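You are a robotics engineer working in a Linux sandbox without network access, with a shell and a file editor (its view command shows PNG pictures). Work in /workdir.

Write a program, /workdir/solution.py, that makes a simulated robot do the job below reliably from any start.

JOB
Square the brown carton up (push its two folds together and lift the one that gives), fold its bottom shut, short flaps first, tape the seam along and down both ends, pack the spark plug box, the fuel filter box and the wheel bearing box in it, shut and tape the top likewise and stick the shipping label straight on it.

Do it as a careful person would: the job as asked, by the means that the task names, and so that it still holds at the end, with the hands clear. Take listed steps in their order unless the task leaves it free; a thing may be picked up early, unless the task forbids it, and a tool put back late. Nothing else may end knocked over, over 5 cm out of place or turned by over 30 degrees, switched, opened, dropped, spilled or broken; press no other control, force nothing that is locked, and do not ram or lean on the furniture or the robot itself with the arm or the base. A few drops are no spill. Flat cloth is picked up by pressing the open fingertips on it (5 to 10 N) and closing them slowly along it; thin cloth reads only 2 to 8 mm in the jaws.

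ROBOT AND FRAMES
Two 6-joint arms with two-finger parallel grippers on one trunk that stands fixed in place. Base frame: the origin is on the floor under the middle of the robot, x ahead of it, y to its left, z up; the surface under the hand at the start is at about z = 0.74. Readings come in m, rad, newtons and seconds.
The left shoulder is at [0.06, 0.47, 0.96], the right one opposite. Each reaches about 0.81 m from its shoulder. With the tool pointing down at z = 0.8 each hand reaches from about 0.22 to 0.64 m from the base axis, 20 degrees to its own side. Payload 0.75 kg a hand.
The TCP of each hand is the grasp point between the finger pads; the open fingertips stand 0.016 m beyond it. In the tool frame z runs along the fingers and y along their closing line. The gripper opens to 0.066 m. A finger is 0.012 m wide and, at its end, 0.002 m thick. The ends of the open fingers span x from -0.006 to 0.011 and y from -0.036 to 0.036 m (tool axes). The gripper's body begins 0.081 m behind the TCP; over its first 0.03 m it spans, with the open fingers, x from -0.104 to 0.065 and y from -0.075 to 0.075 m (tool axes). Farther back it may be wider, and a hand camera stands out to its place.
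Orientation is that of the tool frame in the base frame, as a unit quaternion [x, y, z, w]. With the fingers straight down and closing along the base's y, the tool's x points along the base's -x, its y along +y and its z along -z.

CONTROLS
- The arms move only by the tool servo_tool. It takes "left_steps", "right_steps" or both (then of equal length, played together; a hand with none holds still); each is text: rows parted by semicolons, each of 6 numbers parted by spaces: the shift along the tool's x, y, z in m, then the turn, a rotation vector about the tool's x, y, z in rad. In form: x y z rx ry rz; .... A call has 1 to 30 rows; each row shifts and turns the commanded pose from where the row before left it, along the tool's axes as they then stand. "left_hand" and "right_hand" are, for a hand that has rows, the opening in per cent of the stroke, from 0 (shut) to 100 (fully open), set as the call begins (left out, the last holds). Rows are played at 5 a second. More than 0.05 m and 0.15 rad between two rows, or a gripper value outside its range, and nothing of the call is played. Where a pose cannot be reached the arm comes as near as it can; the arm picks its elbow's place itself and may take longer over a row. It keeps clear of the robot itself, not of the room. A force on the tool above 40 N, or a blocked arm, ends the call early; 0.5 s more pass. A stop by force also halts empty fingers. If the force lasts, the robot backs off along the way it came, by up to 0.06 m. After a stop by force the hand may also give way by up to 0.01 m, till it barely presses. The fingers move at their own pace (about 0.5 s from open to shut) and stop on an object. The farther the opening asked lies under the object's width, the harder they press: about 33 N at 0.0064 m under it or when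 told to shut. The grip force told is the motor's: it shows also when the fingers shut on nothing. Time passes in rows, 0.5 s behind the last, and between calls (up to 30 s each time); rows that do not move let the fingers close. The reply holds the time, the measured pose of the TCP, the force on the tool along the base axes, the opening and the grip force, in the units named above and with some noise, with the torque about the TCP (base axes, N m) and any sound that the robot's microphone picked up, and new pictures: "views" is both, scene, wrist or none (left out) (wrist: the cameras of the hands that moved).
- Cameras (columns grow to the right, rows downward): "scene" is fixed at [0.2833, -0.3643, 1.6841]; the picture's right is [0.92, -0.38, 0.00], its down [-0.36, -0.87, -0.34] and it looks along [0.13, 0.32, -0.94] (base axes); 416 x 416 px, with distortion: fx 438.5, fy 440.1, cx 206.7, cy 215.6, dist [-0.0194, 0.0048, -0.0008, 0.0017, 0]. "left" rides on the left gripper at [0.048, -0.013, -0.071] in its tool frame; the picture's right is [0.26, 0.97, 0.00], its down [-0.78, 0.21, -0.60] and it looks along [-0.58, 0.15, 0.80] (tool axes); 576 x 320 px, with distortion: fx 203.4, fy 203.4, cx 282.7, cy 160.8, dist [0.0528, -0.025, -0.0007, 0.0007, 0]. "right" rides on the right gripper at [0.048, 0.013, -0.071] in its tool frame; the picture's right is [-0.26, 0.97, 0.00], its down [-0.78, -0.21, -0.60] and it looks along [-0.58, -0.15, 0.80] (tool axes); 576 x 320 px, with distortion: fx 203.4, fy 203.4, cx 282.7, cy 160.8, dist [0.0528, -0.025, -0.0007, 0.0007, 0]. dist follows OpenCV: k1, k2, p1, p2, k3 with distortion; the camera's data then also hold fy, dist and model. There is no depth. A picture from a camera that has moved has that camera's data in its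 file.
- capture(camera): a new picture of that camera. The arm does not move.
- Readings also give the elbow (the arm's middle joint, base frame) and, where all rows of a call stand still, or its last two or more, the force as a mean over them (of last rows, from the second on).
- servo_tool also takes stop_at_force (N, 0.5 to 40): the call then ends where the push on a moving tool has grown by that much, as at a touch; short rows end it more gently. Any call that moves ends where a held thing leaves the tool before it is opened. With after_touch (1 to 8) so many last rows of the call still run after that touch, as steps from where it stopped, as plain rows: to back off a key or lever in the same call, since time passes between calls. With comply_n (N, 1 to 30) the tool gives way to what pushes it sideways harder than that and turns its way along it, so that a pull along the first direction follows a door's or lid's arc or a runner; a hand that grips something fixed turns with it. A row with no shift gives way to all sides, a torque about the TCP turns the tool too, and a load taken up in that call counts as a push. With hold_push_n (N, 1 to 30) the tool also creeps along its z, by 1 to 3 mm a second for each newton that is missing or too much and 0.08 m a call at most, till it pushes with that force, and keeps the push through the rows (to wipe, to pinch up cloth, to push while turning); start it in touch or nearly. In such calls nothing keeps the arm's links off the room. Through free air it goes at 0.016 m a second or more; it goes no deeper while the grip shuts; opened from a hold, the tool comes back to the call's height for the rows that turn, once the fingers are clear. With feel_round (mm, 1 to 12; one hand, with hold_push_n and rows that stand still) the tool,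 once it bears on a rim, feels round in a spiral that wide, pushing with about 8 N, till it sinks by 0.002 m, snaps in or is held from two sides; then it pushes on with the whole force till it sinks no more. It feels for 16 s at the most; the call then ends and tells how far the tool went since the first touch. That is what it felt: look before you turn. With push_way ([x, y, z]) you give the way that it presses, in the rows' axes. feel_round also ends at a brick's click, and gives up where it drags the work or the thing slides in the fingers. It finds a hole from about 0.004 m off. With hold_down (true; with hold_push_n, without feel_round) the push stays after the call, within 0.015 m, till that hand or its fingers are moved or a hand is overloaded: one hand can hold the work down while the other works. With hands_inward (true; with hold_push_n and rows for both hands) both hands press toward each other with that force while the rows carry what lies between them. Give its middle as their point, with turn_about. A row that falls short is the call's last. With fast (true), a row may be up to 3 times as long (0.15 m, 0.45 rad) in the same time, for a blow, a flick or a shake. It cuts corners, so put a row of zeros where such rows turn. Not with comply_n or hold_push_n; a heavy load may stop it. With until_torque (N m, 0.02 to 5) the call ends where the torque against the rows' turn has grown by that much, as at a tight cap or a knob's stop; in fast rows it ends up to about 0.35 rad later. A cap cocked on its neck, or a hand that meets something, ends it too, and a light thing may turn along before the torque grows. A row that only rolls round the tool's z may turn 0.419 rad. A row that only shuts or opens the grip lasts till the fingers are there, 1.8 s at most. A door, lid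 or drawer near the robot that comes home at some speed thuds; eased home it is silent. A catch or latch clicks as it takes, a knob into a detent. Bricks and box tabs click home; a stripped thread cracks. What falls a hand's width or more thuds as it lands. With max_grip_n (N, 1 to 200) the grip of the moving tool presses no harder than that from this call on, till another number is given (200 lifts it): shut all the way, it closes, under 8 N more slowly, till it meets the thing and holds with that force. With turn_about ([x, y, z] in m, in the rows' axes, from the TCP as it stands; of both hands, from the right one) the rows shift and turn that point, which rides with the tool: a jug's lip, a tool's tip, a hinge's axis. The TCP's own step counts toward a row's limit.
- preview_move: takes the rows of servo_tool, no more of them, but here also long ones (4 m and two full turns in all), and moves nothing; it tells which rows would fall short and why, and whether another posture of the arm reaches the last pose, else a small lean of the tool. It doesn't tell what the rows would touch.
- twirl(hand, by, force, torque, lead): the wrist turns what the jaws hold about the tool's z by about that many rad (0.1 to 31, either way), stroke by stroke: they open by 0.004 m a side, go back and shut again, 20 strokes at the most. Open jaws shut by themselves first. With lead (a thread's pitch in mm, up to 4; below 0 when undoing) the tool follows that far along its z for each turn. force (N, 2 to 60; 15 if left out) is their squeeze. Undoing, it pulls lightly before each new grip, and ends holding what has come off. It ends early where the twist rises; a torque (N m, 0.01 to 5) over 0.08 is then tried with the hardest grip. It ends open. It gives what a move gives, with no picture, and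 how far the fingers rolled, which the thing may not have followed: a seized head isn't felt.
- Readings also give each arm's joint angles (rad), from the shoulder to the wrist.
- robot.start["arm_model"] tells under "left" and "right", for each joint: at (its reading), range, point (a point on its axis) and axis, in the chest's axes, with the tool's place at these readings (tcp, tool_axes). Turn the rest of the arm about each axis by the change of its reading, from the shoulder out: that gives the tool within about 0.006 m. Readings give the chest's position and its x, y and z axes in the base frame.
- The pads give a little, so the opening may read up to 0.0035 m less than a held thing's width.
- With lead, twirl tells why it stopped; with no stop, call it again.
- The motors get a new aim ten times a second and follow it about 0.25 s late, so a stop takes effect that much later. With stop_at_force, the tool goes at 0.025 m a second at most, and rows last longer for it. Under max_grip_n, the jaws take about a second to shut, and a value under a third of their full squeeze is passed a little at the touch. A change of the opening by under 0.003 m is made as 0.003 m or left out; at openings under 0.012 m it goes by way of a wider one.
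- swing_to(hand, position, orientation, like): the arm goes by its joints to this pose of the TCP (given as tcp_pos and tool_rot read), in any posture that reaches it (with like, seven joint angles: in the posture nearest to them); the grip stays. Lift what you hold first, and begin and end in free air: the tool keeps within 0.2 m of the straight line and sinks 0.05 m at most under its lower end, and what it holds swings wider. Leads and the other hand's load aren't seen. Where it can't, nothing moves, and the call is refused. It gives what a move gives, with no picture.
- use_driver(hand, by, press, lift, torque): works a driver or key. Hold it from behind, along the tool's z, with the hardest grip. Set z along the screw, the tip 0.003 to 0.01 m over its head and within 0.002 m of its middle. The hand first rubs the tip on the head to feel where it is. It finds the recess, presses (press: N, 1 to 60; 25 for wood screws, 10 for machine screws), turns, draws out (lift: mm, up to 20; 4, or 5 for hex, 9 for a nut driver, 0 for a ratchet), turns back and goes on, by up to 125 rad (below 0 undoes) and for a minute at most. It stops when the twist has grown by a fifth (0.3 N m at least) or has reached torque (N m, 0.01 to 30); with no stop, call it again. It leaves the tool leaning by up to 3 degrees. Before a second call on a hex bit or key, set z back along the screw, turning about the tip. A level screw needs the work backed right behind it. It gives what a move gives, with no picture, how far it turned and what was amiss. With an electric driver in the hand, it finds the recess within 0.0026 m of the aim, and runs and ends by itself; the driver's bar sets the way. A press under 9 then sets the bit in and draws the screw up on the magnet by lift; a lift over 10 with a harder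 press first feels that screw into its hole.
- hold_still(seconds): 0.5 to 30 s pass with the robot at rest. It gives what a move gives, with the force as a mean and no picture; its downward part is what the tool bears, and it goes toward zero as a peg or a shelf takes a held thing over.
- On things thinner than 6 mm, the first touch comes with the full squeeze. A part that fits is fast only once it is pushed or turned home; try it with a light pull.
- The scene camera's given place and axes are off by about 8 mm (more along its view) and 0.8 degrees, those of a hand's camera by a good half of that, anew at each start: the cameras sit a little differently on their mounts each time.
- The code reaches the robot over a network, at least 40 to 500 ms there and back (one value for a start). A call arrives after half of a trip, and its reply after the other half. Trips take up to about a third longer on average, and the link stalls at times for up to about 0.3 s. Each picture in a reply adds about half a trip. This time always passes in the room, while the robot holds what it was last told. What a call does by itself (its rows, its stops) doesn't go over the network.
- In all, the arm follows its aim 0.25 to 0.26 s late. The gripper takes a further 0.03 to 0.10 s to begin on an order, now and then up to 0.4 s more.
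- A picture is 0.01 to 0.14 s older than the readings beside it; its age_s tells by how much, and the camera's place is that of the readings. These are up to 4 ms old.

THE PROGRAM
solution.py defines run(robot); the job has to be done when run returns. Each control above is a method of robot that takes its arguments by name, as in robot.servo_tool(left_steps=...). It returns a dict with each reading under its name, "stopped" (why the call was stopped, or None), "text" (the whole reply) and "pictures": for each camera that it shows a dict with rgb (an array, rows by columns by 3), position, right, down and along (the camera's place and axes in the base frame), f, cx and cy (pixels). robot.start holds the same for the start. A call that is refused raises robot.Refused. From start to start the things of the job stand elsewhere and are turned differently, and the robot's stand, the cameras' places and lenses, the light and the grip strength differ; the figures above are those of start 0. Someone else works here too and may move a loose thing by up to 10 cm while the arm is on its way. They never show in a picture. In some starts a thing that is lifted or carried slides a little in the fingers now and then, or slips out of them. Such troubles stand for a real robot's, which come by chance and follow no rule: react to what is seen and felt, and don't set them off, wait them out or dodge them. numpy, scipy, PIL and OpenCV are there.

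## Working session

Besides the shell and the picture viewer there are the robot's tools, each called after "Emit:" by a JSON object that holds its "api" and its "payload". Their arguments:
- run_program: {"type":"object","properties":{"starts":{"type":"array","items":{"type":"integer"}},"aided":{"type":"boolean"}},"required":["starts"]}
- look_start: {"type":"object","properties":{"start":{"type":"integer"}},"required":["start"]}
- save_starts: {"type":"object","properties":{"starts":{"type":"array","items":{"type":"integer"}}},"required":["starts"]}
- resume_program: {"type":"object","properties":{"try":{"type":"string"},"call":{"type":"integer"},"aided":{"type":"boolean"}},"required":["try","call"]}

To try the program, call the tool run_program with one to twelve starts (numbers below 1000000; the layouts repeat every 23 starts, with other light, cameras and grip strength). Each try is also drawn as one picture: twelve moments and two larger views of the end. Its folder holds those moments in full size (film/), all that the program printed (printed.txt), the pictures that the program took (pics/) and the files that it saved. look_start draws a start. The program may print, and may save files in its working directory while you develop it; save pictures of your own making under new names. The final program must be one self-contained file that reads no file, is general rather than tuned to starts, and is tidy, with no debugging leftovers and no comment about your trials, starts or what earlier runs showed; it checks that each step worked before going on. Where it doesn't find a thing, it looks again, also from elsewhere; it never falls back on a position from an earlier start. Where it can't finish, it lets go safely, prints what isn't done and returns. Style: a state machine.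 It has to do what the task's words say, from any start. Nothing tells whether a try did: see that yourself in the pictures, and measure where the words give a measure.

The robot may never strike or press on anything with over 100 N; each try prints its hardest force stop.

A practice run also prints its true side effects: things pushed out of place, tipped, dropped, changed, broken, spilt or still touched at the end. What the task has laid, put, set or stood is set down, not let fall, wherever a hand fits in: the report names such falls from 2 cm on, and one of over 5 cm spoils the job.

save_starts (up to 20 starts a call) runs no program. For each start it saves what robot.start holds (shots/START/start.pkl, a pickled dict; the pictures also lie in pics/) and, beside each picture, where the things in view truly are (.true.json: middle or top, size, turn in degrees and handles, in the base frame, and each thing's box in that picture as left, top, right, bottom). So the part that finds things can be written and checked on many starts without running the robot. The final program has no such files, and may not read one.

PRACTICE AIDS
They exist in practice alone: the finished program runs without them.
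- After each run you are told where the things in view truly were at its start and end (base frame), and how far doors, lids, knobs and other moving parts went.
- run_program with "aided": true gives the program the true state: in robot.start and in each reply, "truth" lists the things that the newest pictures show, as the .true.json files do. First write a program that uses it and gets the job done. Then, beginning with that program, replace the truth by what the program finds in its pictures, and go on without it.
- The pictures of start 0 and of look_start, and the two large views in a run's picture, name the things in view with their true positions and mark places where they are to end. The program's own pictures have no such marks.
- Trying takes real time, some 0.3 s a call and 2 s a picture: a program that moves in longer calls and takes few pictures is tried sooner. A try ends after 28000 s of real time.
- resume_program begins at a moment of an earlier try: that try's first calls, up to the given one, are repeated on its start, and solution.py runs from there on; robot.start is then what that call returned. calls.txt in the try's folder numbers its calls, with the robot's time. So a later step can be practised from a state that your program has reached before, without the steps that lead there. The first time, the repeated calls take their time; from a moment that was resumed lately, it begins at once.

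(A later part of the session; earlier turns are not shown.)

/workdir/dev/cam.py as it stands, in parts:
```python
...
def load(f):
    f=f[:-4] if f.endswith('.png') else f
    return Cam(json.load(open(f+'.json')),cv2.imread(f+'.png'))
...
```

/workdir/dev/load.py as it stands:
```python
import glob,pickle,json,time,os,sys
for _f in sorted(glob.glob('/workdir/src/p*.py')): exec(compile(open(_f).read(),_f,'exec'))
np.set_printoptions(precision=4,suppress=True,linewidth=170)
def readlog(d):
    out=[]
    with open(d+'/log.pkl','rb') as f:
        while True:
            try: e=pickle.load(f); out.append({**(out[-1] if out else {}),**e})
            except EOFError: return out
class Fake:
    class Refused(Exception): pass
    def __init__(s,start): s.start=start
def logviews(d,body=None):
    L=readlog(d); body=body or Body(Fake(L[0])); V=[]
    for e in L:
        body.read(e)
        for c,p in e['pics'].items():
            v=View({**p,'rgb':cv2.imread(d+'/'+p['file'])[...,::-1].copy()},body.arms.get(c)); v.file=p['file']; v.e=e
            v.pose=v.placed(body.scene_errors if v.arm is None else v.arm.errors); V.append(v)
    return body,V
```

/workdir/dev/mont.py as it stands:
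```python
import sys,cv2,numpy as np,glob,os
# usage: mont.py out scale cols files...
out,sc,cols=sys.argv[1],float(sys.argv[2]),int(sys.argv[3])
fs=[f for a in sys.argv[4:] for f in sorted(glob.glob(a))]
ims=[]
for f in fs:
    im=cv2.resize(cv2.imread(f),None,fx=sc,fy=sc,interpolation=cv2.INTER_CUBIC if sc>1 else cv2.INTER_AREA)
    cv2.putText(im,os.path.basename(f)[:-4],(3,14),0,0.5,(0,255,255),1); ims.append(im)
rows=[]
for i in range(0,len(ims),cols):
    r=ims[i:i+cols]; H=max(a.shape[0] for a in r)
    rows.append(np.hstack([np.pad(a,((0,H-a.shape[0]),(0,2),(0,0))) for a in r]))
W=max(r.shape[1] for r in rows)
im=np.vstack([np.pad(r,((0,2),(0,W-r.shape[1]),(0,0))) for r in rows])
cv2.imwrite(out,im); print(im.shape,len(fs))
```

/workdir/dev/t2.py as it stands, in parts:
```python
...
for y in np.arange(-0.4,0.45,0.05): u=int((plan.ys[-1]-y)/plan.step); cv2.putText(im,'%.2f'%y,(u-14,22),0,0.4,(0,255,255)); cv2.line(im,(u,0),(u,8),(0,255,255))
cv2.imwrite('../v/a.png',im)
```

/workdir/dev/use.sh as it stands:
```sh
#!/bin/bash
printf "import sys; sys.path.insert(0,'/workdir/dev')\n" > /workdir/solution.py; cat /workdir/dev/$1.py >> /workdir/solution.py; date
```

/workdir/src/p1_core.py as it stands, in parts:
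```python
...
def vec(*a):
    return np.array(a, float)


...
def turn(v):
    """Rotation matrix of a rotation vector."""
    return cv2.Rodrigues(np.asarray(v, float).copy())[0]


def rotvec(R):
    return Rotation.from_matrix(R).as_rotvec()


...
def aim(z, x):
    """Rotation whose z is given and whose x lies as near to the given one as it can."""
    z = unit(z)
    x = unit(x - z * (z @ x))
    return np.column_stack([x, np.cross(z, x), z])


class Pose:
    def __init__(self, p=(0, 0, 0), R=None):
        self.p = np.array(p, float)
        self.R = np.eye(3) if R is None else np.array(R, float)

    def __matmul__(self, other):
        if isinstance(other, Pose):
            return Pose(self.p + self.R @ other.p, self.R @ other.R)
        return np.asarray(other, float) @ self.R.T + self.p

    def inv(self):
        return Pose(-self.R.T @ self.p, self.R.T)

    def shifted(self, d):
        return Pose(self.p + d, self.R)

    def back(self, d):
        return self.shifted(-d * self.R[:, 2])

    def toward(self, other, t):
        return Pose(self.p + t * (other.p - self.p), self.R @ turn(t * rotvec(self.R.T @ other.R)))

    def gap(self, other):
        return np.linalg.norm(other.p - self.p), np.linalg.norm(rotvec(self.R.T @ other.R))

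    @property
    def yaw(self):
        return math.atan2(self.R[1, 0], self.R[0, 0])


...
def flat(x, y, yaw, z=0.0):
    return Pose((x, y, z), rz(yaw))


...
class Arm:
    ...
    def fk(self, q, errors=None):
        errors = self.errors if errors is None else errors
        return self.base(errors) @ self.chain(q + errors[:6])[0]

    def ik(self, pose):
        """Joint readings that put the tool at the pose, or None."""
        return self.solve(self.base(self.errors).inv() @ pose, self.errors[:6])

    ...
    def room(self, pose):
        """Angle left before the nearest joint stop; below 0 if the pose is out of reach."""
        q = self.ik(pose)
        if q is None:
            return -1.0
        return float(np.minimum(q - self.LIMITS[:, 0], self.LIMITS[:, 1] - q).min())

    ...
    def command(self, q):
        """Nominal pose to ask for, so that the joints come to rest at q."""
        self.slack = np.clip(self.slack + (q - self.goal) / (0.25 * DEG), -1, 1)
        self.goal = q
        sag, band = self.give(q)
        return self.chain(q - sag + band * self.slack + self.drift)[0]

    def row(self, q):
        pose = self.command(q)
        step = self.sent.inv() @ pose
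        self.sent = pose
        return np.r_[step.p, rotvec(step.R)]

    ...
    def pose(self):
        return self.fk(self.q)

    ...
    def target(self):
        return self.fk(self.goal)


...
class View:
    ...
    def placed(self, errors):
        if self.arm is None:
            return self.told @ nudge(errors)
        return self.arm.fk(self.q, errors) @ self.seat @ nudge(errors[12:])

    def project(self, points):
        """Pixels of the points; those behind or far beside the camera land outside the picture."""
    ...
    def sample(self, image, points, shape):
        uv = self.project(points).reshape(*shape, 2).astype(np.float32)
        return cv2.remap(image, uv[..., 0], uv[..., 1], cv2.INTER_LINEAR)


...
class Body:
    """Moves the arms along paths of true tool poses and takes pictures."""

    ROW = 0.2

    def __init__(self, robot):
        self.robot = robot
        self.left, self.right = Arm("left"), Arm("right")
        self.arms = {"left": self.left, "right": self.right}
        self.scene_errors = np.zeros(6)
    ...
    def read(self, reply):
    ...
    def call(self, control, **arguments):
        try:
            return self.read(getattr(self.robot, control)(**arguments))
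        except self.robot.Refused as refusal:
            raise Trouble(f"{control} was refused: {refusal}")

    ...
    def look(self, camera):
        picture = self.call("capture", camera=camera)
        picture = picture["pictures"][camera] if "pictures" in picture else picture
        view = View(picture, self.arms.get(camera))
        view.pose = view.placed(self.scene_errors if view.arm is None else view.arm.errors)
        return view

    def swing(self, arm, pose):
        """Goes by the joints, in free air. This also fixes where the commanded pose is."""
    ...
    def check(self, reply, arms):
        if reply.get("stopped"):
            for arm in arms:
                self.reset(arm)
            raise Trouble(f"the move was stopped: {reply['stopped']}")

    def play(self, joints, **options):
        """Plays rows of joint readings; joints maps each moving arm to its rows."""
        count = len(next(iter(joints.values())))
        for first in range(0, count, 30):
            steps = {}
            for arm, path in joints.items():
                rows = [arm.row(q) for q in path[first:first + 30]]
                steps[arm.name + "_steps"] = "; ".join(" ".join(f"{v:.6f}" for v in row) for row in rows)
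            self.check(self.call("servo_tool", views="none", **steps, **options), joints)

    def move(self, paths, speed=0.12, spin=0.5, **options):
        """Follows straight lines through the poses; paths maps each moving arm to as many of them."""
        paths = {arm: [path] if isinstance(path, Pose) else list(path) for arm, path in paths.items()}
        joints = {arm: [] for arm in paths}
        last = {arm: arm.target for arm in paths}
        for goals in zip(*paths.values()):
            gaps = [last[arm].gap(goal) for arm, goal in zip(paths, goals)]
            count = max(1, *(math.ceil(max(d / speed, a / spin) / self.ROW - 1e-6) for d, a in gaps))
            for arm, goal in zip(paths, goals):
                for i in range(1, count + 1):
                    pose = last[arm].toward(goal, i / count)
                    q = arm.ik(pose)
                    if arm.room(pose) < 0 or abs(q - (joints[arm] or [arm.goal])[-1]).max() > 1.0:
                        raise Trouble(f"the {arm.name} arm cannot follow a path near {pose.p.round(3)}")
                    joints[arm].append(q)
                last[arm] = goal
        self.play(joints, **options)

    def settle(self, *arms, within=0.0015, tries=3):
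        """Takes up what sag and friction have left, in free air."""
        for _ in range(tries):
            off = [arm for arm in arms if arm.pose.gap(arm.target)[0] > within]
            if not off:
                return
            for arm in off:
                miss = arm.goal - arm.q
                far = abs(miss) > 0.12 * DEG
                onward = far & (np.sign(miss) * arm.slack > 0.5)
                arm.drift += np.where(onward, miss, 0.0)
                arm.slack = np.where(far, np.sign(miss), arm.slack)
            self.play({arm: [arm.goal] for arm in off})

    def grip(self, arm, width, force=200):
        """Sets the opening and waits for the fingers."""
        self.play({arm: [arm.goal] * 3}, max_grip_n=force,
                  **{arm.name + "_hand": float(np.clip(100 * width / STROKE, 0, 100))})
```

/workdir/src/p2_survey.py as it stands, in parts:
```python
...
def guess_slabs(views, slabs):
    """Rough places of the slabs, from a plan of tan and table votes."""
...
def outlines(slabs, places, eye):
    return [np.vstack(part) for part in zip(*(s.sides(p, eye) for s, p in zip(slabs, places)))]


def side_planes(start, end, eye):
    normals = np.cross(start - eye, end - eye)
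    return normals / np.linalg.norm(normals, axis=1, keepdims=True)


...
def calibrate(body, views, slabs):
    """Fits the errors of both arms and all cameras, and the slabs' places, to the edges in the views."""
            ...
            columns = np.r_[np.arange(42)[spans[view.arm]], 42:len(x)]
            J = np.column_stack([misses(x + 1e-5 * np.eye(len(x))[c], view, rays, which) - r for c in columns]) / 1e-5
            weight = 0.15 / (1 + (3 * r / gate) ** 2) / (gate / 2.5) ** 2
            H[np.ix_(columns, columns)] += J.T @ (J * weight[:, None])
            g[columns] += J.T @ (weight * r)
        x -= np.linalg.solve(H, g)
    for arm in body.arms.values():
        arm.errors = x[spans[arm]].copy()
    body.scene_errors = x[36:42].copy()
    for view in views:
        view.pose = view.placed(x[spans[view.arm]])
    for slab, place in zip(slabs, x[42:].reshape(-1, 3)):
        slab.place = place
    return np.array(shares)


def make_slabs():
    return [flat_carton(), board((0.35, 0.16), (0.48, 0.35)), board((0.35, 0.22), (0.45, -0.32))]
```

```bash
cd /workdir/dev; cat > design.py <<'E'
from load import *
body,V=logviews('../runs/005_start21'); S=make_slabs()
for s,p in zip(S,[(.455,.02,0),(.48,.34,0),(.47,-.3,0)]): s.place=vec(*p)
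arm=body.left; VL=[v for v in V if v.arm is arm]; free=np.percentile([v.rgb.mean(2) for v in VL],85,axis=0)>75
free=cv2.erode(free.astype(np.uint8),np.ones((9,9)))>0; cv2.imwrite('../v/free.png',free*255)
v=VL[0]; rng=np.random.default_rng(0); C=[]
places=[s.place for s in S]
def info(q):
    v.q=q; v.pose=v.placed(np.zeros(18)); a,b,o=outlines(S,places,v.pose.p); P=[];W=[]
    for i in range(16):
        n=int(np.linalg.norm(v.project(a[i])-v.project(b[i])).clip(0,900)/3)+2; t=np.linspace(0,1,n)[:,None]; P.append(a[i]+t*(b[i]-a[i])); W+=[i]*n
    P=np.vstack(P); W=np.array(W); uv=np.round(v.project(P)).astype(int); ok=(uv[:,0]>4)&(uv[:,0]<571)&(uv[:,1]>4)&(uv[:,1]<315); ok[ok]=free[uv[ok,1],uv[ok,0]]
    ok&=~((P[:,1]>0.3)&(P[:,0]>0.5))&(np.linalg.norm(P-v.pose.p,axis=1)<0.6)
    if ok.sum()<150: return None
    rays=(P[ok]-v.pose.p)@v.pose.R; rays/=np.linalg.norm(rays,axis=1)[:,None]
    def f(x):
        p=v.placed(x[:18]); a,b,_=outlines(S,[places[0],places[1]+x[18:],places[2]],v.pose.p)
        return ((rays@p.R.T)*side_planes(a,b,p.p)[W[ok]]).sum(1)*203
    J=np.column_stack([f(np.eye(21)[i]*1e-5) for i in range(21)])/1e-5
    return J.T@J*0.15*min(1,250/ok.sum())
while len(C)<700:
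    p=vec(rng.uniform(.26,.5),rng.uniform(0.12,.42),rng.uniform(.92,1.08)); az=math.atan2(p[1]-.47,p[0]-.06)
    R=rz(az+rng.uniform(-1,1))@ry(-rng.uniform(-0.6,1.5))@DOWN@rz(rng.uniform(-2.9,2.9)); T=Pose(p,R); q=arm.ik(T)
    if arm.room(T)<0.25 or q[2]<0.7 or abs(q[3])>2: continue
    pts=T@np.array([[x,y,z] for x in(-.125,.07) for y in(-.075,.075) for z in(-.08,-.16)]+[[0,0,.016]])
    if pts[:,1].min()<0.08 or pts[:,2].min()<0.9 or pts[:,0].max()>0.6 or pts[:,0].min()<0.1: continue
    H=info(q)
    if H is not None: C.append((q,H,T))
Js=[]
while len(Js)<60:
    p=vec(rng.uniform(.3,.55),rng.uniform(-0.1,.35),rng.uniform(.75,1.05)); R=rz(rng.uniform(-1.6,0.3))@ry(-rng.uniform(0,1.6))@DOWN@rz(rng.uniform(-3,3)); T=Pose(p,R)
    if arm.room(T)<0.1: continue
    q=arm.ik(T); off=vec(0,0,0.05)
    Js.append(np.column_stack([(arm.fk(q,np.eye(21)[i][:18]*1e-5)@off-T@off) for i in range(21)])/1e-5)
M=sum(J.T@J for J in Js)/len(Js)
sp=np.r_[0.02, 0.01, 0.012, 0.05, 0.04, 0.025, [0.005] * 3, 0.006, 0.01, 0.002, [0.005] * 3, [0.006] * 3,1,1,1]; H0=np.diag(sp**-2.)
cost=lambda H: math.sqrt(np.trace(M@np.linalg.inv(H)))*1000
ch=[]
for n in range(10):
    H=H0+sum(C[i][1] for i in ch); ch.append(min(range(len(C)),key=lambda i:cost(H+C[i][1])+(i in ch))); print(n+1,round(cost(H+C[ch[-1]][1]),2),end='; ')
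for it in range(2):
    for k in range(len(ch)):
        H=H0+sum(C[i][1] for j,i in enumerate(ch) if j!=k); ch[k]=min(range(len(C)),key=lambda i:cost(H+C[i][1])+(i in ch and i!=ch[k]))
print(cost(H0+sum(C[i][1] for i in ch)))
Q=[C[i][0] for i in ch]; cur=vec(.5,0,1.7,0,1.4,.5); order=[]
Q.sort(key=lambda q:q[5])
for q in Q: T=arm.fk(q); print(np.round(q,2).tolist(),T.p,T.R[:,2])
E
python3 design.py
```

```text
1 9.77; 2 5.12; 3 2.86; 4 1.98; 5 1.53; 6 1.27; 7 1.15; 8 1.06; 9 0.98; 10 0.93; 0.8932933312153136
[-0.1, -0.62, 2.72, 0.88, 0.62, -2.67] [0.3048 0.4053 0.9425] [ 0.5636 -0.391  -0.7276]
[0.47, 0.66, 1.12, -0.36, 1.72, -2.66] [0.4991 0.3247 0.925 ] [-0.1431  0.4603 -0.8761]
[0.8, 0.15, 1.86, -0.09, 1.02, -2.01] [0.3482 0.1943 0.9228] [ 0.1327 -0.0279 -0.9908]
[1.45, -0.12, 2.28, -1.48, 1.39, -1.31] [0.2908 0.2046 1.0647] [ 0.9848  0.0217 -0.1722]
[0.53, 0.13, 2.0, -0.58, 0.57, -0.91] [0.4752 0.295  0.9264] [ 0.5603  0.0135 -0.8282]
[0.7, -0.14, 2.55, 1.94, 0.48, -0.6] [0.2802 0.17   0.934 ] [ 0.2677 -0.7943 -0.5453]
[0.56, 0.3, 1.58, 0.39, 1.71, -0.1] [0.3146 0.2214 0.9722] [-0.552  -0.0989 -0.828 ]
[0.95, -0.11, 2.12, 0.13, 0.63, 0.89] [0.2762 0.1405 0.9608] [ 0.2164 -0.4344 -0.8743]
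[0.18, 0.18, 1.89, 1.17, 1.17, 1.93] [0.4326 0.2281 1.0008] [ 0.0124 -0.865  -0.5016]
[0.54, 0.56, 1.17, 0.04, 1.48, 2.02] [0.4796 0.2087 0.938 ] [-0.07   -0.0028 -0.9975][ WARN:0@1.130] global loadsave.cpp:1063 imwrite_ Unsupported depth image for selected encoder is fallbacked to CV_8U.
```

```bash
cd /workdir; python3 - <<'E'
s=open('src/p1_core.py').read()
s=s.replace('''    def settle(self''','''    def sweep(self, goals, speed=0.2, spin=0.65):
        """Goes straight through joint space; goals maps each moving arm to its joint readings."""
        shares = np.linspace(0, 1, 21)
        count = 1
        for arm, q in goals.items():
            poses = [arm.fk(arm.goal + t * (q - arm.goal)) for t in shares]
            far, turned = np.max([a.gap(b) for a, b in zip(poses, poses[1:])], axis=0) * 20
            count = max(count, math.ceil(max(far / speed, turned / spin, abs(q - arm.goal).max() / 1.2) / self.ROW))
        self.play({arm: list(np.linspace(arm.goal, q, count + 1)[1:]) for arm, q in goals.items()})

    def settle(self''')
open('src/p1_core.py','w').write(s)
s=open('src/p2_survey.py').read()
s+='''

REST = vec(-0.25, -0.55, 2.1, 0.0, 1.45, -0.25)
SURVEY = np.array([[-0.1, -0.62, 2.72, 0.88, 0.62, -2.67], [0.47, 0.66, 1.12, -0.36, 1.72, -2.66],
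                   [0.8, 0.15, 1.86, -0.09, 1.02, -2.01], [1.45, -0.12, 2.28, -1.48, 1.39, -1.31],
                   [0.53, 0.13, 2.0, -0.58, 0.57, -0.91], [0.7, -0.14, 2.55, 1.94, 0.48, -0.6],
                   [0.56, 0.3, 1.58, 0.39, 1.71, -0.1], [0.95, -0.11, 2.12, 0.13, 0.63, 0.89],
                   [0.18, 0.18, 1.89, 1.17, 1.17, 1.93], [0.54, 0.56, 1.17, 0.04, 1.48, 2.02]])


def survey(body):
    """Looks at the table from many sides, calibrates, and returns the slabs and the views."""
    arms = (body.left, body.right)
    for arm in arms:
        body.swing(arm, arm.fk(REST))
    views = [body.look("scene")]
    for q in SURVEY:
        body.sweep({arm: q for arm in arms})
        body.call("hold_still", seconds=0.5)
        views += [body.look(arm.name) for arm in arms]
    body.sweep({arm: REST for arm in arms})
    slabs = make_slabs()
    for _ in range(2):
        guess_slabs(views, slabs)
        shares = calibrate(body, views, slabs)
    return slabs, views, shares
'''
open('src/p2_survey.py','w').write(s)
E
cat > dev/harness.py <<'E'
from load import *
import traceback
class Proxy:
    def __init__(s,robot,n=0):
        s._r=robot; s.start=robot.start; s.Refused=robot.Refused; s.n=n; s.truth={}; s.t0=time.time(); s.clock=0; s.body=None; s.take(robot.start,'start',{})
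    def take(s,r,name,kw):
        s.fresh={t['name']:t for t in r.get('truth') or []}; s.truth.update(s.fresh); s.clock=r.get('clock',s.clock); s.last=r
        e={k:v for k,v in r.items() if k!='pictures'}; e.update(call=name,kw=kw,n=s.n,wall=time.time()-s.t0,pics={})
        if s.body: e['arms']={h:dict(goal=a.goal.copy(),errors=a.errors.copy()) for h,a in s.body.arms.items()}; e['scene_errors']=s.body.scene_errors
        for c,p in (r.get('pictures') or {}).items():
            e['pics'][c]={k:v for k,v in p.items() if k!='rgb'}; fn='p%04d_%s.png'%(s.n,c); e['pics'][c]['file']=fn
            cv2.imwrite(fn,p['rgb'][...,::-1])
        with open('log.pkl','ab') as f: pickle.dump(e,f)
        for line in r.get('text','').split('\n'):
            if not line.startswith(('clock','left','right','chest','pictures','truth')) and line.strip(): say('  #%d %s'%(s.n,line[:200]))
        return r
    def __getattr__(s,name):
        def f(**kw):
            r=getattr(s._r,name)(**kw); s.n+=1; return s.take(r,name,kw)
        return f
_log=[]
def say(*a):
    if not _log: _log.append(open('log.txt','w'))
    print(*a,file=_log[0],flush=True)
class NS: pass
def begin(robot,ck=None):
    if ck is None:
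        px=Proxy(robot); body=Body(px); st=NS()
    else:
        body,st,n=pickle.load(open('/workdir/runs/'+ck+'.pkl','rb')); px=Proxy(robot,n); body.robot=px; body.read(robot.start)
    px.body=body; return body,st
def mark(body,st,name):
    px=body.robot; body.robot=None
    pickle.dump((body,st,px.n),open(name+'.pkl','wb')); body.robot=px; say('MARK',name,'call',px.n,'t',px.clock,'wall %.0f'%(time.time()-px.t0))
def rep(body,tag=''):
    px=body.robot; out=[]
    for a in body.arms.values():
        out.append('%s e%s F%s w%.0f'%(a.name[0],np.round((a.pose.p-a.target.p)*1000).astype(int).tolist(),np.round(a.force).astype(int).tolist(),a.width*1000))
    T=px.fresh; c=''
    for n,t in sorted(T.items()):
        if 'now' in t: w=n.split(); c+=' %s%s:%.0f'%(w[2][0].upper(),w[3][0],t['now'])
    if 'brown carton' in T: t=T['brown carton']; c+=' C%s y%.0f t%s'%(t['centre'],t['yaw'],t['tilt'])
    say('%d %s'%(px.n,tag),*out,'|',c)
def snap(body,tag='',*cams):
    V=[body.look(c) for c in cams or ['scene']]; rep(body,tag); return V
def guarded(f):
    def run(robot):
        try: f(robot)
        except Exception: say(traceback.format_exc()[-900:])
    return run
E
cat > dev/e2.py <<'E'
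from harness import *
@guarded
def run(robot):
    b,st=begin(robot); L,R=b.left,b.right
    st.slabs,V,sh=survey(b); say([s.place for s in st.slabs],sh.sum(0)); say(L.errors*1000,R.errors*1000,b.scene_errors*1000)
    b.call('hold_still',seconds=0.5); mark(b,st,'cal')
    eye=V[0].pose.p
    if eye[2]<1.5: return
    for k,(Rt,w) in enumerate([(aim(-Y,Z),.066),(aim(-Y,Z),0),(aim(-Y,X),0)]):
        T=Pose((0.45,-0.04,0.92),Rt); b.sweep({L:L.ik(T)}); rep(b,'swept'); b.settle(L); b.grip(L,w); snap(b,'shape')
    b.sweep({L:REST})
E
dev/use.sh e2
```

```text
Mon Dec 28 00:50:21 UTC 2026
```

Emit:
{"api": "run_program", "payload": {"starts": [20,21], "aided": true}}

```text
start 20: the program ran to its end; ended at 62 s after 44 calls; force stops 0; side effects: none; picture: runs/006_start20/film.png
truly, at the start (base frame, m): brown carton middle [0.465, 0.105, 0.742], turned -90.0 degrees; spark plug box middle [0.355, -0.325, 0.759], turned -90.0 degrees; brown carton inside top [0.42, 0.105, 0.818], turned -90.0 degrees; fuel filter box middle [0.43, -0.35, 0.763], turned -90.0 degrees; wheel bearing box middle [0.435, -0.24, 0.758], turned -90.0 degrees; shipping label middle [0.56, -0.315, 0.821], turned -90.0 degrees; spares board middle [0.48, -0.295, 0.743], turned -90.0 degrees; label feeder middle [0.586, -0.315, 0.783], turned -90.0 degrees; brown carton left bottom flap middle [0.38, 0.14, 0.748], turned to 0.0 degrees (shut 90.0, open 0.0); brown carton front bottom flap middle [0.376, 0.105, 0.742], turned to 0.0 degrees (shut 90.0, open 0.0); brown carton left wall middle [0.465, 0.14, 0.748], turned to 2.0 degrees (shut 90.0, open 0.0); brown carton back bottom flap middle [0.376, -0.045, 0.751], turned to 0.0 degrees (shut 90.0, open 0.0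); brown carton back wall middle [0.465, -0.045, 0.751], turned to 178.0 degrees (shut 90.0, open 0.0); brown carton right bottom flap middle [0.38, -0.08, 0.744], turned to -0.0 degrees (shut 90.0, open 0.0); brown carton left top flap middle [0.55, 0.14, 0.748], turned to 0.0 degrees (shut 90.0, open 0.0); brown carton front top flap middle [0.554, 0.105, 0.742], turned to 0.0 degrees (shut 90.0, open 0.0)
truly, at the end (base frame, m): brown carton middle [0.465, 0.105, 0.742], turned -90.0 degrees; spark plug box middle [0.355, -0.325, 0.759], turned -90.0 degrees; brown carton inside top [0.42, 0.105, 0.818], turned -90.0 degrees; fuel filter box middle [0.43, -0.35, 0.763], turned -90.0 degrees; wheel bearing box middle [0.435, -0.24, 0.758], turned -90.0 degrees; shipping label middle [0.56, -0.315, 0.821], turned -90.0 degrees; brown carton left wall middle [0.465, 0.14, 0.748], turned to 2.0 degrees (shut 90.0, open 0.0); red tape gun middle [0.479, 0.34, 0.775], turned 0.0 degrees; spares board middle [0.48, -0.295, 0.743], turned -90.0 degrees; brown carton left top flap middle [0.55, 0.14, 0.748], turned to 0.0 degrees (shut 90.0, open 0.0); label feeder middle [0.586, -0.315, 0.783], turned -90.0 degrees; brown carton left bottom flap middle [0.38, 0.14, 0.748], turned to 0.0 degrees (shut 90.0, open 0.0); tape gun board middle [0.48, 0.34, 0.743], turned -90.0 degrees; brown carton front top flap middle [0.554, 0.105, 0.742], turned to 0.0 degrees (shut 90.0, open 0.0); brown carton front bottom flap middle [0.376, 0.105, 0.742], turned to 0.0 degrees (shut 90.0, open 0.0); brown carton back wall middle [0.465, -0.045, 0.751], turned to 178.0 degrees (shut 90.0, open 0.0)
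truly, parts that move: brown carton left bottom flap turns from 90 (shut) to 0 (open) degrees: 0 at the start, 0 to 0 on the way, 0 at the end; brown carton front bottom flap turns from 90 (shut) to 0 (open) degrees: 0 at the start, 0 to 0 on the way, 0 at the end; brown carton left wall turns from 90 (shut) to 0 (open) degrees: 2 at the start, 2 to 2 on the way, 2 at the end; brown carton back bottom flap turns from 90 (shut) to 0 (open) degrees: 0 at the start, 0 to 0 on the way, 0 at the end; brown carton back wall turns from 90 (shut) to 0 (open) degrees: 178 at the start, 178 to 178 on the way, 178 at the end; brown carton right bottom flap turns from 90 (shut) to 0 (open) degrees: -0 at the start, -0 to -0 on the way, -0 at the end; brown carton left top flap turns from 90 (shut) to 0 (open) degrees: 0 at the start, 0 to 0 on the way, 0 at the end; brown carton front top flap turns from 90 (shut) to 0 (open) degrees: 0 at the start, 0 to 0 on the way, 0 at the end

start 21: the program ran to its end; ended at 57 s after 44 calls; force stops 0; side effects: none; picture: runs/006_start21/film.png
truly, at the start (base frame, m): spark plug box middle [0.355, -0.325, 0.759], turned -90.0 degrees; brown carton inside top [0.42, 0.105, 0.818], turned -90.0 degrees; fuel filter box middle [0.43, -0.35, 0.763], turned -90.0 degrees; wheel bearing box middle [0.435, -0.24, 0.758], turned -90.0 degrees; shipping label middle [0.56, -0.315, 0.821], turned -90.0 degrees; brown carton left bottom flap middle [0.38, 0.14, 0.748], turned to 0.0 degrees (shut 90.0, open 0.0); brown carton front bottom flap middle [0.376, 0.105, 0.742], turned to 0.0 degrees (shut 90.0, open 0.0); brown carton left wall middle [0.465, 0.14, 0.748], turned to 2.0 degrees (shut 90.0, open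 0.0); label feeder middle [0.586, -0.315, 0.783], turned -90.0 degrees; brown carton back bottom flap middle [0.376, -0.045, 0.751], turned to 0.0 degrees (shut 90.0, open 0.0); spares board middle [0.48, -0.295, 0.743], turned -90.0 degrees; brown carton back wall middle [0.465, -0.045, 0.751], turned to 178.0 degrees (shut 90.0, open 0.0); brown carton right bottom flap middle [0.38, -0.08, 0.744], turned to -0.0 degrees (shut 90.0, open 0.0); brown carton left top flap middle [0.55, 0.14, 0.748], turned to 0.0 degrees (shut 90.0, open 0.0); brown carton front top flap middle [0.554, 0.105, 0.742], turned to 0.0 degrees (shut 90.0, open 0.0); brown carton right wall middle [0.465, -0.08, 0.744], turned to 2.0 degrees (shut 90.0, open 0.0)
truly, at the end (base frame, m): spark plug box middle [0.355, -0.325, 0.759], turned -90.0 degrees; brown carton inside top [0.42, 0.105, 0.818], turned -90.0 degrees; fuel filter box middle [0.43, -0.35, 0.763], turned -90.0 degrees; wheel bearing box middle [0.435, -0.24, 0.758], turned -90.0 degrees; shipping label middle [0.56, -0.315, 0.821], turned -90.0 degrees; brown carton left wall middle [0.465, 0.14, 0.748], turned to 2.0 degrees (shut 90.0, open 0.0); brown carton left top flap middle [0.55, 0.14, 0.748], turned to 0.0 degrees (shut 90.0, open 0.0); spares board middle [0.48, -0.295, 0.743], turned -90.0 degrees; red tape gun middle [0.479, 0.34, 0.775], turned 0.0 degrees; label feeder middle [0.586, -0.315, 0.783], turned -90.0 degrees; brown carton left bottom flap middle [0.38, 0.14, 0.748], turned to 0.0 degrees (shut 90.0, open 0.0); brown carton front top flap middle [0.554, 0.105, 0.742], turned to 0.0 degrees (shut 90.0, open 0.0); tape gun board middle [0.48, 0.34, 0.743], turned -90.0 degrees; brown carton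 front bottom flap middle [0.376, 0.105, 0.742], turned to 0.0 degrees (shut 90.0, open 0.0); brown carton back wall middle [0.465, -0.045, 0.751], turned to 178.0 degrees (shut 90.0, open 0.0); brown carton back top flap middle [0.554, -0.045, 0.751], turned to 0.0 degrees (shut 90.0, open 0.0)
truly, parts that move: brown carton left bottom flap turns from 90 (shut) to 0 (open) degrees: 0 at the start, 0 to 0 on the way, 0 at the end; brown carton front bottom flap turns from 90 (shut) to 0 (open) degrees: 0 at the start, 0 to 0 on the way, 0 at the end; brown carton left wall turns from 90 (shut) to 0 (open) degrees: 2 at the start, 2 to 2 on the way, 2 at the end; brown carton back bottom flap turns from 90 (shut) to 0 (open) degrees: 0 at the start, 0 to 0 on the way, 0 at the end; brown carton back wall turns from 90 (shut) to 0 (open) degrees: 178 at the start, 178 to 178 on the way, 178 at the end; brown carton right bottom flap turns from 90 (shut) to 0 (open) degrees: -0 at the start, -0 to -0 on the way, -0 at the end; brown carton left top flap turns from 90 (shut) to 0 (open) degrees: 0 at the start, 0 to 0 on the way, 0 at the end; brown carton front top flap turns from 90 (shut) to 0 (open) degrees: 0 at the start, 0 to 0 on the way, 0 at the end
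```

```bash
cd /workdir; cat runs/006_start2[01]/log.txt; tail -2 runs/006_start21/calls.txt
```

```text
  #3 taken
  #6 taken
  #7 taken
  #10 taken
  #11 taken
  #14 taken
  #15 taken
  #18 taken
  #19 taken
  #22 taken
  #23 taken
  #26 taken
  #27 taken
  #30 taken
  #31 taken
  #34 taken
  #35 taken
  #38 taken
  #39 taken
  #42 taken
  #43 taken
 s in st.slabs],sh.sum(0)); say(L.errors*1000,R.errors*1000,b.scene_errors*1000)
                  ~~~~~~^^^
  File "/workdir/src/p2_survey.py", line 235, in survey
    body.sweep({arm: REST for arm in arms})
    ~~~~~~~~~~^^^^^^^^^^^^^^^^^^^^^^^^^^^^^
  File "/workdir/src/p1_core.py", line 368, in sweep
    self.play({arm: list(np.linspace(arm.goal, q, count + 1)[1:]) for arm, q in goals.items()})
    ~~~~~~~~~^^^^^^^^^^^^^^^^^^^^^^^^^^^^^^^^^^^^^^^^^^^^^^^^^^^^^^^^^^^^^^^^^^^^^^^^^^^^^^^^^^
  File "/workdir/src/p1_core.py", line 340, in play
    self.check(self.call("servo_tool", views="none", **steps, **options), joints)
               ~~~~~~~~~^^^^^^^^^^^^^^^^^^^^^^^^^^^^^^^^^^^^^^^^^^^^^^^^
  File "/workdir/src/p1_core.py", line 295, in call
    raise Trouble(f"{control} was refused: {refusal}")
load.Trouble: servo_tool was refused: row 1 steps farther than a row can; nothing moved

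  #3 taken
  #6 taken
  #7 taken
  #10 taken
  #11 taken
  #14 taken
  #15 taken
  #18 taken
  #19 taken
  #22 taken
  #23 taken
  #26 taken
  #27 taken
  #30 taken
  #31 taken
  #34 taken
  #35 taken
  #38 taken
  #39 taken
  #42 taken
  #43 taken
 s in st.slabs],sh.sum(0)); say(L.errors*1000,R.errors*1000,b.scene_errors*1000)
                  ~~~~~~^^^
  File "/workdir/src/p2_survey.py", line 235, in survey
    body.sweep({arm: REST for arm in arms})
    ~~~~~~~~~~^^^^^^^^^^^^^^^^^^^^^^^^^^^^^
  File "/workdir/src/p1_core.py", line 368, in sweep
    self.play({arm: list(np.linspace(arm.goal, q, count + 1)[1:]) for arm, q in goals.items()})
    ~~~~~~~~~^^^^^^^^^^^^^^^^^^^^^^^^^^^^^^^^^^^^^^^^^^^^^^^^^^^^^^^^^^^^^^^^^^^^^^^^^^^^^^^^^^
  File "/workdir/src/p1_core.py", line 340, in play
    self.check(self.call("servo_tool", views="none", **steps, **options), joints)
               ~~~~~~~~~^^^^^^^^^^^^^^^^^^^^^^^^^^^^^^^^^^^^^^^^^^^^^^^^
  File "/workdir/src/p1_core.py", line 295, in call
    raise Trouble(f"{control} was refused: {refusal}")
load.Trouble: servo_tool was refused: row 1 steps farther than a row can; nothing moved

42 56.8 s capture
43 57.1 s capture
```

```bash
cd /workdir; python3 - <<'E'
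s=open('src/p1_core.py').read()
a=s.index('    def row(self, q):'); b=s.index('    @property\n    def pose')
s=s[:a]+s[b:]
a=s.index('        count = len(next(iter(joints.values())))'); b=s.index('    def move(')
s=s[:a]+'''        rows = {arm: [] for arm in joints}
        for stations in zip(*joints.values()):
            steps = {}
            for arm, q in zip(joints, stations):
                asked = arm.command(q)
                steps[arm], arm.sent = arm.sent.inv() @ asked, asked
            gaps = np.array([Pose().gap(step) for step in steps.values()])
            parts = max(1, math.ceil((gaps / (0.049, 0.148)).max()))
            for arm, step in steps.items():
                spin = rotvec(step.R) / parts
                rows[arm] += [np.r_[turn(-i * spin) @ step.p / parts, spin] for i in range(parts)]
        for first in range(0, len(next(iter(rows.values()))), 30):
            texts = {arm.name + "_steps": "; ".join(" ".join(f"{v:.6f}" for v in row) for row in part[first:first + 30])
                     for arm, part in rows.items()}
            self.check(self.call("servo_tool", views="none", **texts, **options), joints)

'''+s[b:]
open('src/p1_core.py','w').write(s)
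s=open('dev/harness.py').read()
s=s.replace("'pictures','truth')","'pictures','truth','taken')")
open('dev/harness.py','w').write(s)
E
dev/use.sh e2
```

```text
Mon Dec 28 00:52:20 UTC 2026
```

Emit:
{"api": "run_program", "payload": {"starts": [20,21], "aided": true}}

```text
start 20: the program ran to its end; ended at 73 s after 45 calls; force stops 0; side effects: none; picture: runs/007_start20/film.png
truly, at the start (base frame, m): brown carton middle [0.465, 0.105, 0.742], turned -90.0 degrees; spark plug box middle [0.355, -0.325, 0.759], turned -90.0 degrees; brown carton inside top [0.42, 0.105, 0.818], turned -90.0 degrees; fuel filter box middle [0.43, -0.35, 0.763], turned -90.0 degrees; wheel bearing box middle [0.435, -0.24, 0.758], turned -90.0 degrees; shipping label middle [0.56, -0.315, 0.821], turned -90.0 degrees; spares board middle [0.48, -0.295, 0.743], turned -90.0 degrees; label feeder middle [0.586, -0.315, 0.783], turned -90.0 degrees; brown carton left bottom flap middle [0.38, 0.14, 0.748], turned to 0.0 degrees (shut 90.0, open 0.0); brown carton front bottom flap middle [0.376, 0.105, 0.742], turned to 0.0 degrees (shut 90.0, open 0.0); brown carton left wall middle [0.465, 0.14, 0.748], turned to 2.0 degrees (shut 90.0, open 0.0); brown carton back bottom flap middle [0.376, -0.045, 0.751], turned to 0.0 degrees (shut 90.0, open 0.0); brown carton back wall middle [0.465, -0.045, 0.751], turned to 178.0 degrees (shut 90.0, open 0.0); brown carton right bottom flap middle [0.38, -0.08, 0.744], turned to -0.0 degrees (shut 90.0, open 0.0); brown carton left top flap middle [0.55, 0.14, 0.748], turned to 0.0 degrees (shut 90.0, open 0.0); brown carton front top flap middle [0.554, 0.105, 0.742], turned to 0.0 degrees (shut 90.0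, open 0.0)
truly, at the end (base frame, m): spark plug box middle [0.355, -0.325, 0.759], turned -90.0 degrees; brown carton inside top [0.42, 0.105, 0.818], turned -90.0 degrees; fuel filter box middle [0.43, -0.35, 0.763], turned -90.0 degrees; wheel bearing box middle [0.435, -0.24, 0.758], turned -90.0 degrees; shipping label middle [0.56, -0.315, 0.821], turned -90.0 degrees; red tape gun middle [0.479, 0.34, 0.775], turned 0.0 degrees; tape gun board middle [0.48, 0.34, 0.743], turned -90.0 degrees; spares board middle [0.48, -0.295, 0.743], turned -90.0 degrees
truly, parts that move: brown carton left bottom flap turns from 90 (shut) to 0 (open) degrees: 0 at the start, 0 to 0 on the way, 0 at the end; brown carton front bottom flap turns from 90 (shut) to 0 (open) degrees: 0 at the start, 0 to 0 on the way, 0 at the end; brown carton left wall turns from 90 (shut) to 0 (open) degrees: 2 at the start, 2 to 2 on the way, 2 at the end; brown carton back bottom flap turns from 90 (shut) to 0 (open) degrees: 0 at the start, 0 to 0 on the way, 0 at the end; brown carton back wall turns from 90 (shut) to 0 (open) degrees: 178 at the start, 178 to 178 on the way, 178 at the end; brown carton right bottom flap turns from 90 (shut) to 0 (open) degrees: -0 at the start, -0 to -0 on the way, -0 at the end; brown carton left top flap turns from 90 (shut) to 0 (open) degrees: 0 at the start, 0 to 0 on the way, 0 at the end; brown carton front top flap turns from 90 (shut) to 0 (open) degrees: 0 at the start, 0 to 0 on the way, 0 at the end

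start 21: the program ran to its end; ended at 96 s after 59 calls; force stops 0; side effects: none; picture: runs/007_start21/film.png
truly, at the start (base frame, m): spark plug box middle [0.355, -0.325, 0.759], turned -90.0 degrees; brown carton inside top [0.42, 0.105, 0.818], turned -90.0 degrees; fuel filter box middle [0.43, -0.35, 0.763], turned -90.0 degrees; wheel bearing box middle [0.435, -0.24, 0.758], turned -90.0 degrees; shipping label middle [0.56, -0.315, 0.821], turned -90.0 degrees; brown carton left bottom flap middle [0.38, 0.14, 0.748], turned to 0.0 degrees (shut 90.0, open 0.0); brown carton front bottom flap middle [0.376, 0.105, 0.742], turned to 0.0 degrees (shut 90.0, open 0.0); brown carton left wall middle [0.465, 0.14, 0.748], turned to 2.0 degrees (shut 90.0, open 0.0); label feeder middle [0.586, -0.315, 0.783], turned -90.0 degrees; brown carton back bottom flap middle [0.376, -0.045, 0.751], turned to 0.0 degrees (shut 90.0, open 0.0); spares board middle [0.48, -0.295, 0.743], turned -90.0 degrees; brown carton back wall middle [0.465, -0.045, 0.751], turned to 178.0 degrees (shut 90.0, open 0.0); brown carton right bottom flap middle [0.38, -0.08, 0.744], turned to -0.0 degrees (shut 90.0, open 0.0); brown carton left top flap middle [0.55, 0.14, 0.748], turned to 0.0 degrees (shut 90.0, open 0.0); brown carton front top flap middle [0.554, 0.105, 0.742], turned to 0.0 degrees (shut 90.0, open 0.0); brown carton right wall middle [0.465, -0.08, 0.744], turned to 2.0 degrees (shut 90.0, open 0.0)
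truly, at the end (base frame, m): spark plug box middle [0.355, -0.325, 0.759], turned -90.0 degrees; brown carton inside top [0.42, 0.105, 0.818], turned -90.0 degrees; fuel filter box middle [0.43, -0.35, 0.763], turned -90.0 degrees; wheel bearing box middle [0.435, -0.24, 0.758], turned -90.0 degrees; shipping label middle [0.56, -0.315, 0.821], turned -90.0 degrees; red tape gun middle [0.479, 0.34, 0.775], turned 0.0 degrees; tape gun board middle [0.48, 0.34, 0.743], turned -90.0 degrees; spares board middle [0.48, -0.295, 0.743], turned -90.0 degrees
truly, parts that move: brown carton left bottom flap turns from 90 (shut) to 0 (open) degrees: 0 at the start, 0 to 0 on the way, 0 at the end; brown carton front bottom flap turns from 90 (shut) to 0 (open) degrees: 0 at the start, 0 to 0 on the way, 0 at the end; brown carton left wall turns from 90 (shut) to 0 (open) degrees: 2 at the start, 2 to 2 on the way, 2 at the end; brown carton back bottom flap turns from 90 (shut) to 0 (open) degrees: 0 at the start, 0 to 0 on the way, 0 at the end; brown carton back wall turns from 90 (shut) to 0 (open) degrees: 178 at the start, 178 to 178 on the way, 178 at the end; brown carton right bottom flap turns from 90 (shut) to 0 (open) degrees: -0 at the start, -0 to -0 on the way, -0 at the end; brown carton left top flap turns from 90 (shut) to 0 (open) degrees: 0 at the start, 0 to 0 on the way, 0 at the end; brown carton front top flap turns from 90 (shut) to 0 (open) degrees: 0 at the start, 0 to 0 on the way, 0 at the end
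```

```bash
cd /workdir; cat runs/007_start2[01]/log.txt; tail -1 runs/007_start21/calls.txt; python3 - <<'E'
s=open('dev/load.py').read()
s=s.replace("        body.read(e)\n","        body.read(e)\n        if 'arms' in e:\n            for h,a in e['arms'].items(): body.arms[h].errors=a['errors']\n            body.scene_errors=e['scene_errors']\n")
open('dev/load.py','w').write(s)
E
cd dev; cat > t3.py <<'E'
from load import *
body,V=logviews('../runs/007_start21'); ims=[]
for v,ax in zip(V[-3:],(1,1,0)):
    body.read(v.e); T=body.left.pose
    a,z=np.meshgrid(np.arange(-.15,.15,.0005),np.arange(-.26,.04,.0005)); P=np.zeros(a.shape+(3,)); P[...,ax]=a; P[...,2]=z
    im=v.sample(v.rgb,T@P,a.shape)[...,::-1]; im=((im/255.)**0.6*255).astype(np.uint8).copy()
    for g in np.arange(-.14,.15,.02): u=int((g+.15)/.0005); cv2.line(im,(u,0),(u,599),(0,160,160) if abs(g)>1e-6 else (0,0,255),1) if round(g*100)%4==0 else 0; cv2.putText(im,'%d'%round(g*100),(u-8,12),0,0.4,(0,0,255))
    for g in np.arange(-.24,.04,.02): u=int((g+.26)/.0005); cv2.line(im,(0,u),(599,u),(0,160,160) if abs(g)>1e-6 else (0,0,255),1) if round(g*100)%4==0 else 0; cv2.putText(im,'%d'%round(g*100),(0,u),0,0.4,(0,0,255))
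    print(T.inv()@v.pose.p); ims.append(im)
cv2.imwrite('../v/a.png',np.hstack(ims))
E
python3 t3.py
```

```text
[array([0.4631, 0.0313, 0.0002]), array([0.4781, 0.3409, 0.0035]), array([ 0.4802, -0.2929,  0.003 ])] [4044 4441]
[ 10.2172   2.4098   1.2312 -42.8578  21.9094 -39.5638   4.0864  -3.0761   1.0188   6.4646   1.9348  -0.1026   2.2472   2.5368  -3.4214  -4.9905  -0.3516   2.3955] [ -1.2155  -0.9742   3.0932  17.926  -14.4227 -33.8352  -1.1721   2.2489   0.92    -3.7466   0.0294  -0.0121  -0.5233  -0.7959  -6.812   -3.0471   8.1092   3.6429] [ 2.7354  0.2237 -8.6292 -3.445  -0.6755 -5.1484]
MARK cal call 45 t 73.0 wall 74
[array([ 0.4637,  0.0312, -0.0043]), array([ 0.4806,  0.3406, -0.0025]), array([ 0.479 , -0.2933, -0.003 ])] [5741 6672]
[ 19.8086   5.8357  -2.3907 -52.7476 -16.7162 -10.3139  -2.1508  -0.9886   1.0973   4.8623   2.4936  -0.1985   4.9652   0.0855  -5.5446   3.5699   7.421    5.759 ] [-3.3768  0.0679  1.1349  4.7389 12.5617 27.8707  2.0358  2.921   0.0273 -4.4935 -1.525  -0.034   5.686   0.7546 -4.2623  1.36    6.1545  6.0254] [ 1.1318  1.3907 -5.4172 -2.9519  2.9156 -0.4388]
MARK cal call 45 t 71.3 wall 74
46 swept l e[-1, 0, 1] F[-10, 9, 4] w66 r e[-2, -1, -3] F[5, 0, 1] w66 |  Bb:0 Bt:0 Bw:178 Fb:0 Ft:0 Lb:0 Lt:0 Lw:2
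51 shape l e[-2, -1, 0] F[10, -7, -7] w66 r e[-2, -1, -3] F[4, 0, 1] w66 |  Bb:0 Bt:0 Bw:178 Fb:0 Ft:0 Lb:0 Lt:0 Lw:2
52 swept l e[-1, 0, 0] F[10, -8, -7] w66 r e[-2, -1, -3] F[3, -1, 1] w66 |  Bb:0 Bt:0 Bw:178 Fb:0 Ft:0 Lb:0 Lt:0 Lw:2
54 shape l e[-1, 0, -1] F[7, -6, -6] w0 r e[-2, -1, -2] F[4, 0, 1] w66 |  Bb:0 Bt:0 Bw:178 Fb:0 Ft:0 Lb:0 Lt:0 Lw:2
55 swept l e[-1, 0, 0] F[8, -6, -6] w0 r e[-2, -1, -2] F[4, -1, 0] w66 |  Bb:0 Bt:0 Bw:178 Fb:0 Ft:0 Lb:0 Lt:0 Lw:2
57 shape l e[-1, 0, 0] F[8, -7, -6] w0 r e[-2, -1, -2] F[3, 0, 1] w66 |  Bb:0 Bt:0 Bw:178 Fb:0 Ft:0 Lb:0 Lt:0 Lw:2
59 95.7 s servo_tool
[0.8036 0.1504 0.1687]
[0.8046 0.1551 0.1647]
[-0.1485  0.8046  0.1652]
```

View /workdir/v/a.png

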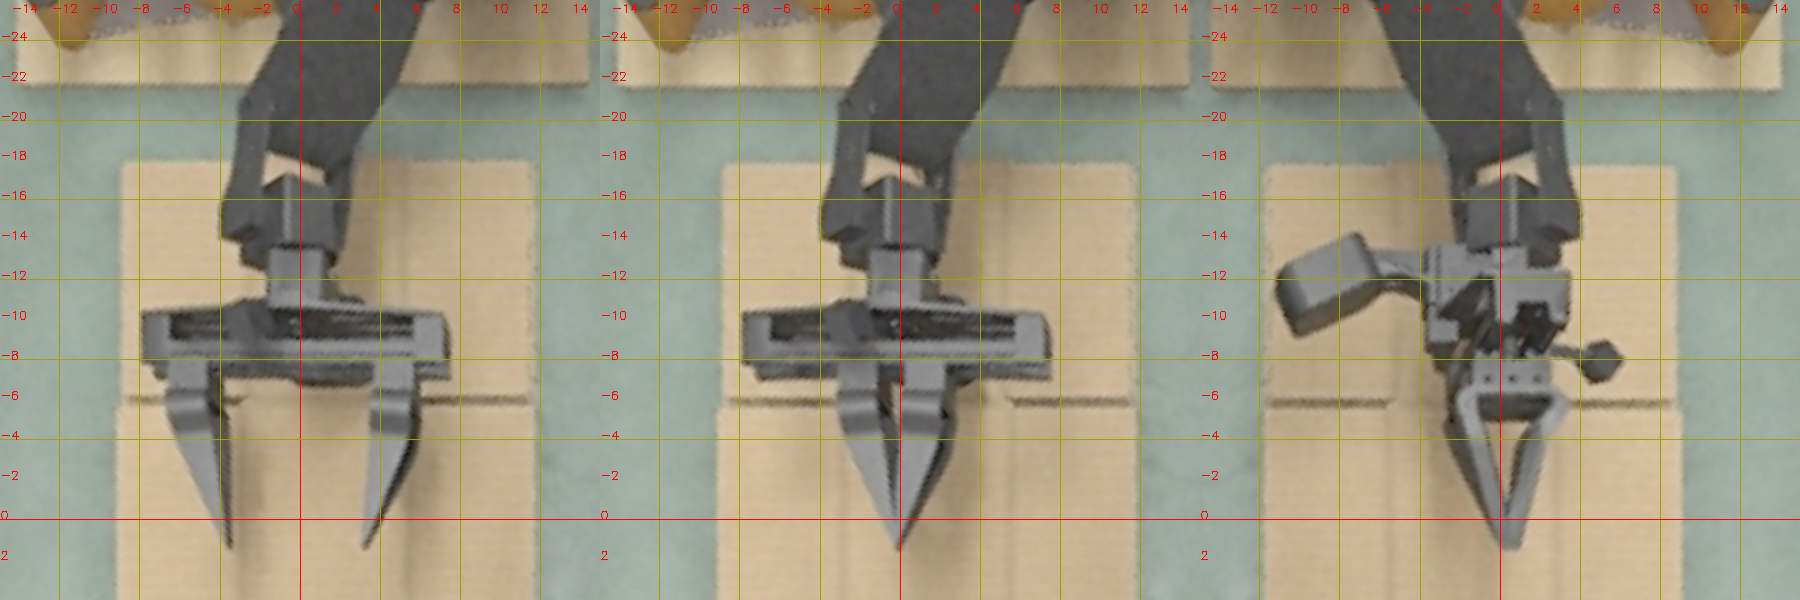

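```bash
cd /workdir
cat > dev/e3.py <<'E'
from harness import *
@guarded
def run(robot):
    b,st=begin(robot,'007_start20/cal'); L,R=b.left,b.right
    C=flat(*st.slabs[0].place,TABLE)
    def fork(side,y,z,tilt):
        # foremost corner of the fork at (y,z); side=+1 left hand; camera on the outer side
        Rt=aim(vec(0,-side*math.sin(tilt),-math.cos(tilt)),side*Y)
        return C@Pose(vec(0,y,z)-Rt@vec(-0.002,0,TIP),Rt)
    t=25*DEG; tl=25*DEG
    b.sweep({L:L.ik(fork(1,0.195,0.10,tl)),R:R.ik(fork(-1,-0.197,0.10,t))})
    b.move({L:fork(1,0.195,0.02,tl),R:fork(-1,-0.197,0.02,t)}); b.settle(L,R); rep(b,'above')
    b.move({L:fork(1,0.195,0.004,tl),R:fork(-1,-0.197,0.005,t)},speed=0.03); snap(b,'down','scene','right')
    b.move({L:fork(1,0.185,0.004,tl),R:fork(-1,-0.178,0.005,t)},speed=0.02); snap(b,'pushed')
    def arc(a):
        a*=DEG; return fork(-1,-0.035-0.15*math.cos(a)-0.003*math.sin(a)+0.007*math.cos(a),0.003+0.15*math.sin(a)-0.003-0.012*max(0,a-0.8),t)
    for a0,a1 in ((2,10),(10,30),(30,60),(60,90)):
        b.move({R:[arc(a) for a in np.arange(a0+2,a1+1,2)]},speed=0.05); snap(b,'arc %d'%a1)
    snap(b,'','right')
    mark(b,st,'sq90')
    b.move({R:R.target.shifted(vec(0,-0.03,0))},speed=0.05); snap(b,'back')
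    b.move({R:R.target.shifted(vec(0,-0.06,-0.01))},speed=0.05); snap(b,'back')
    b.call('hold_still',seconds=10); snap(b,'wait')
E
dev/use.sh e3
```

```text
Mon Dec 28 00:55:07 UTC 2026
```

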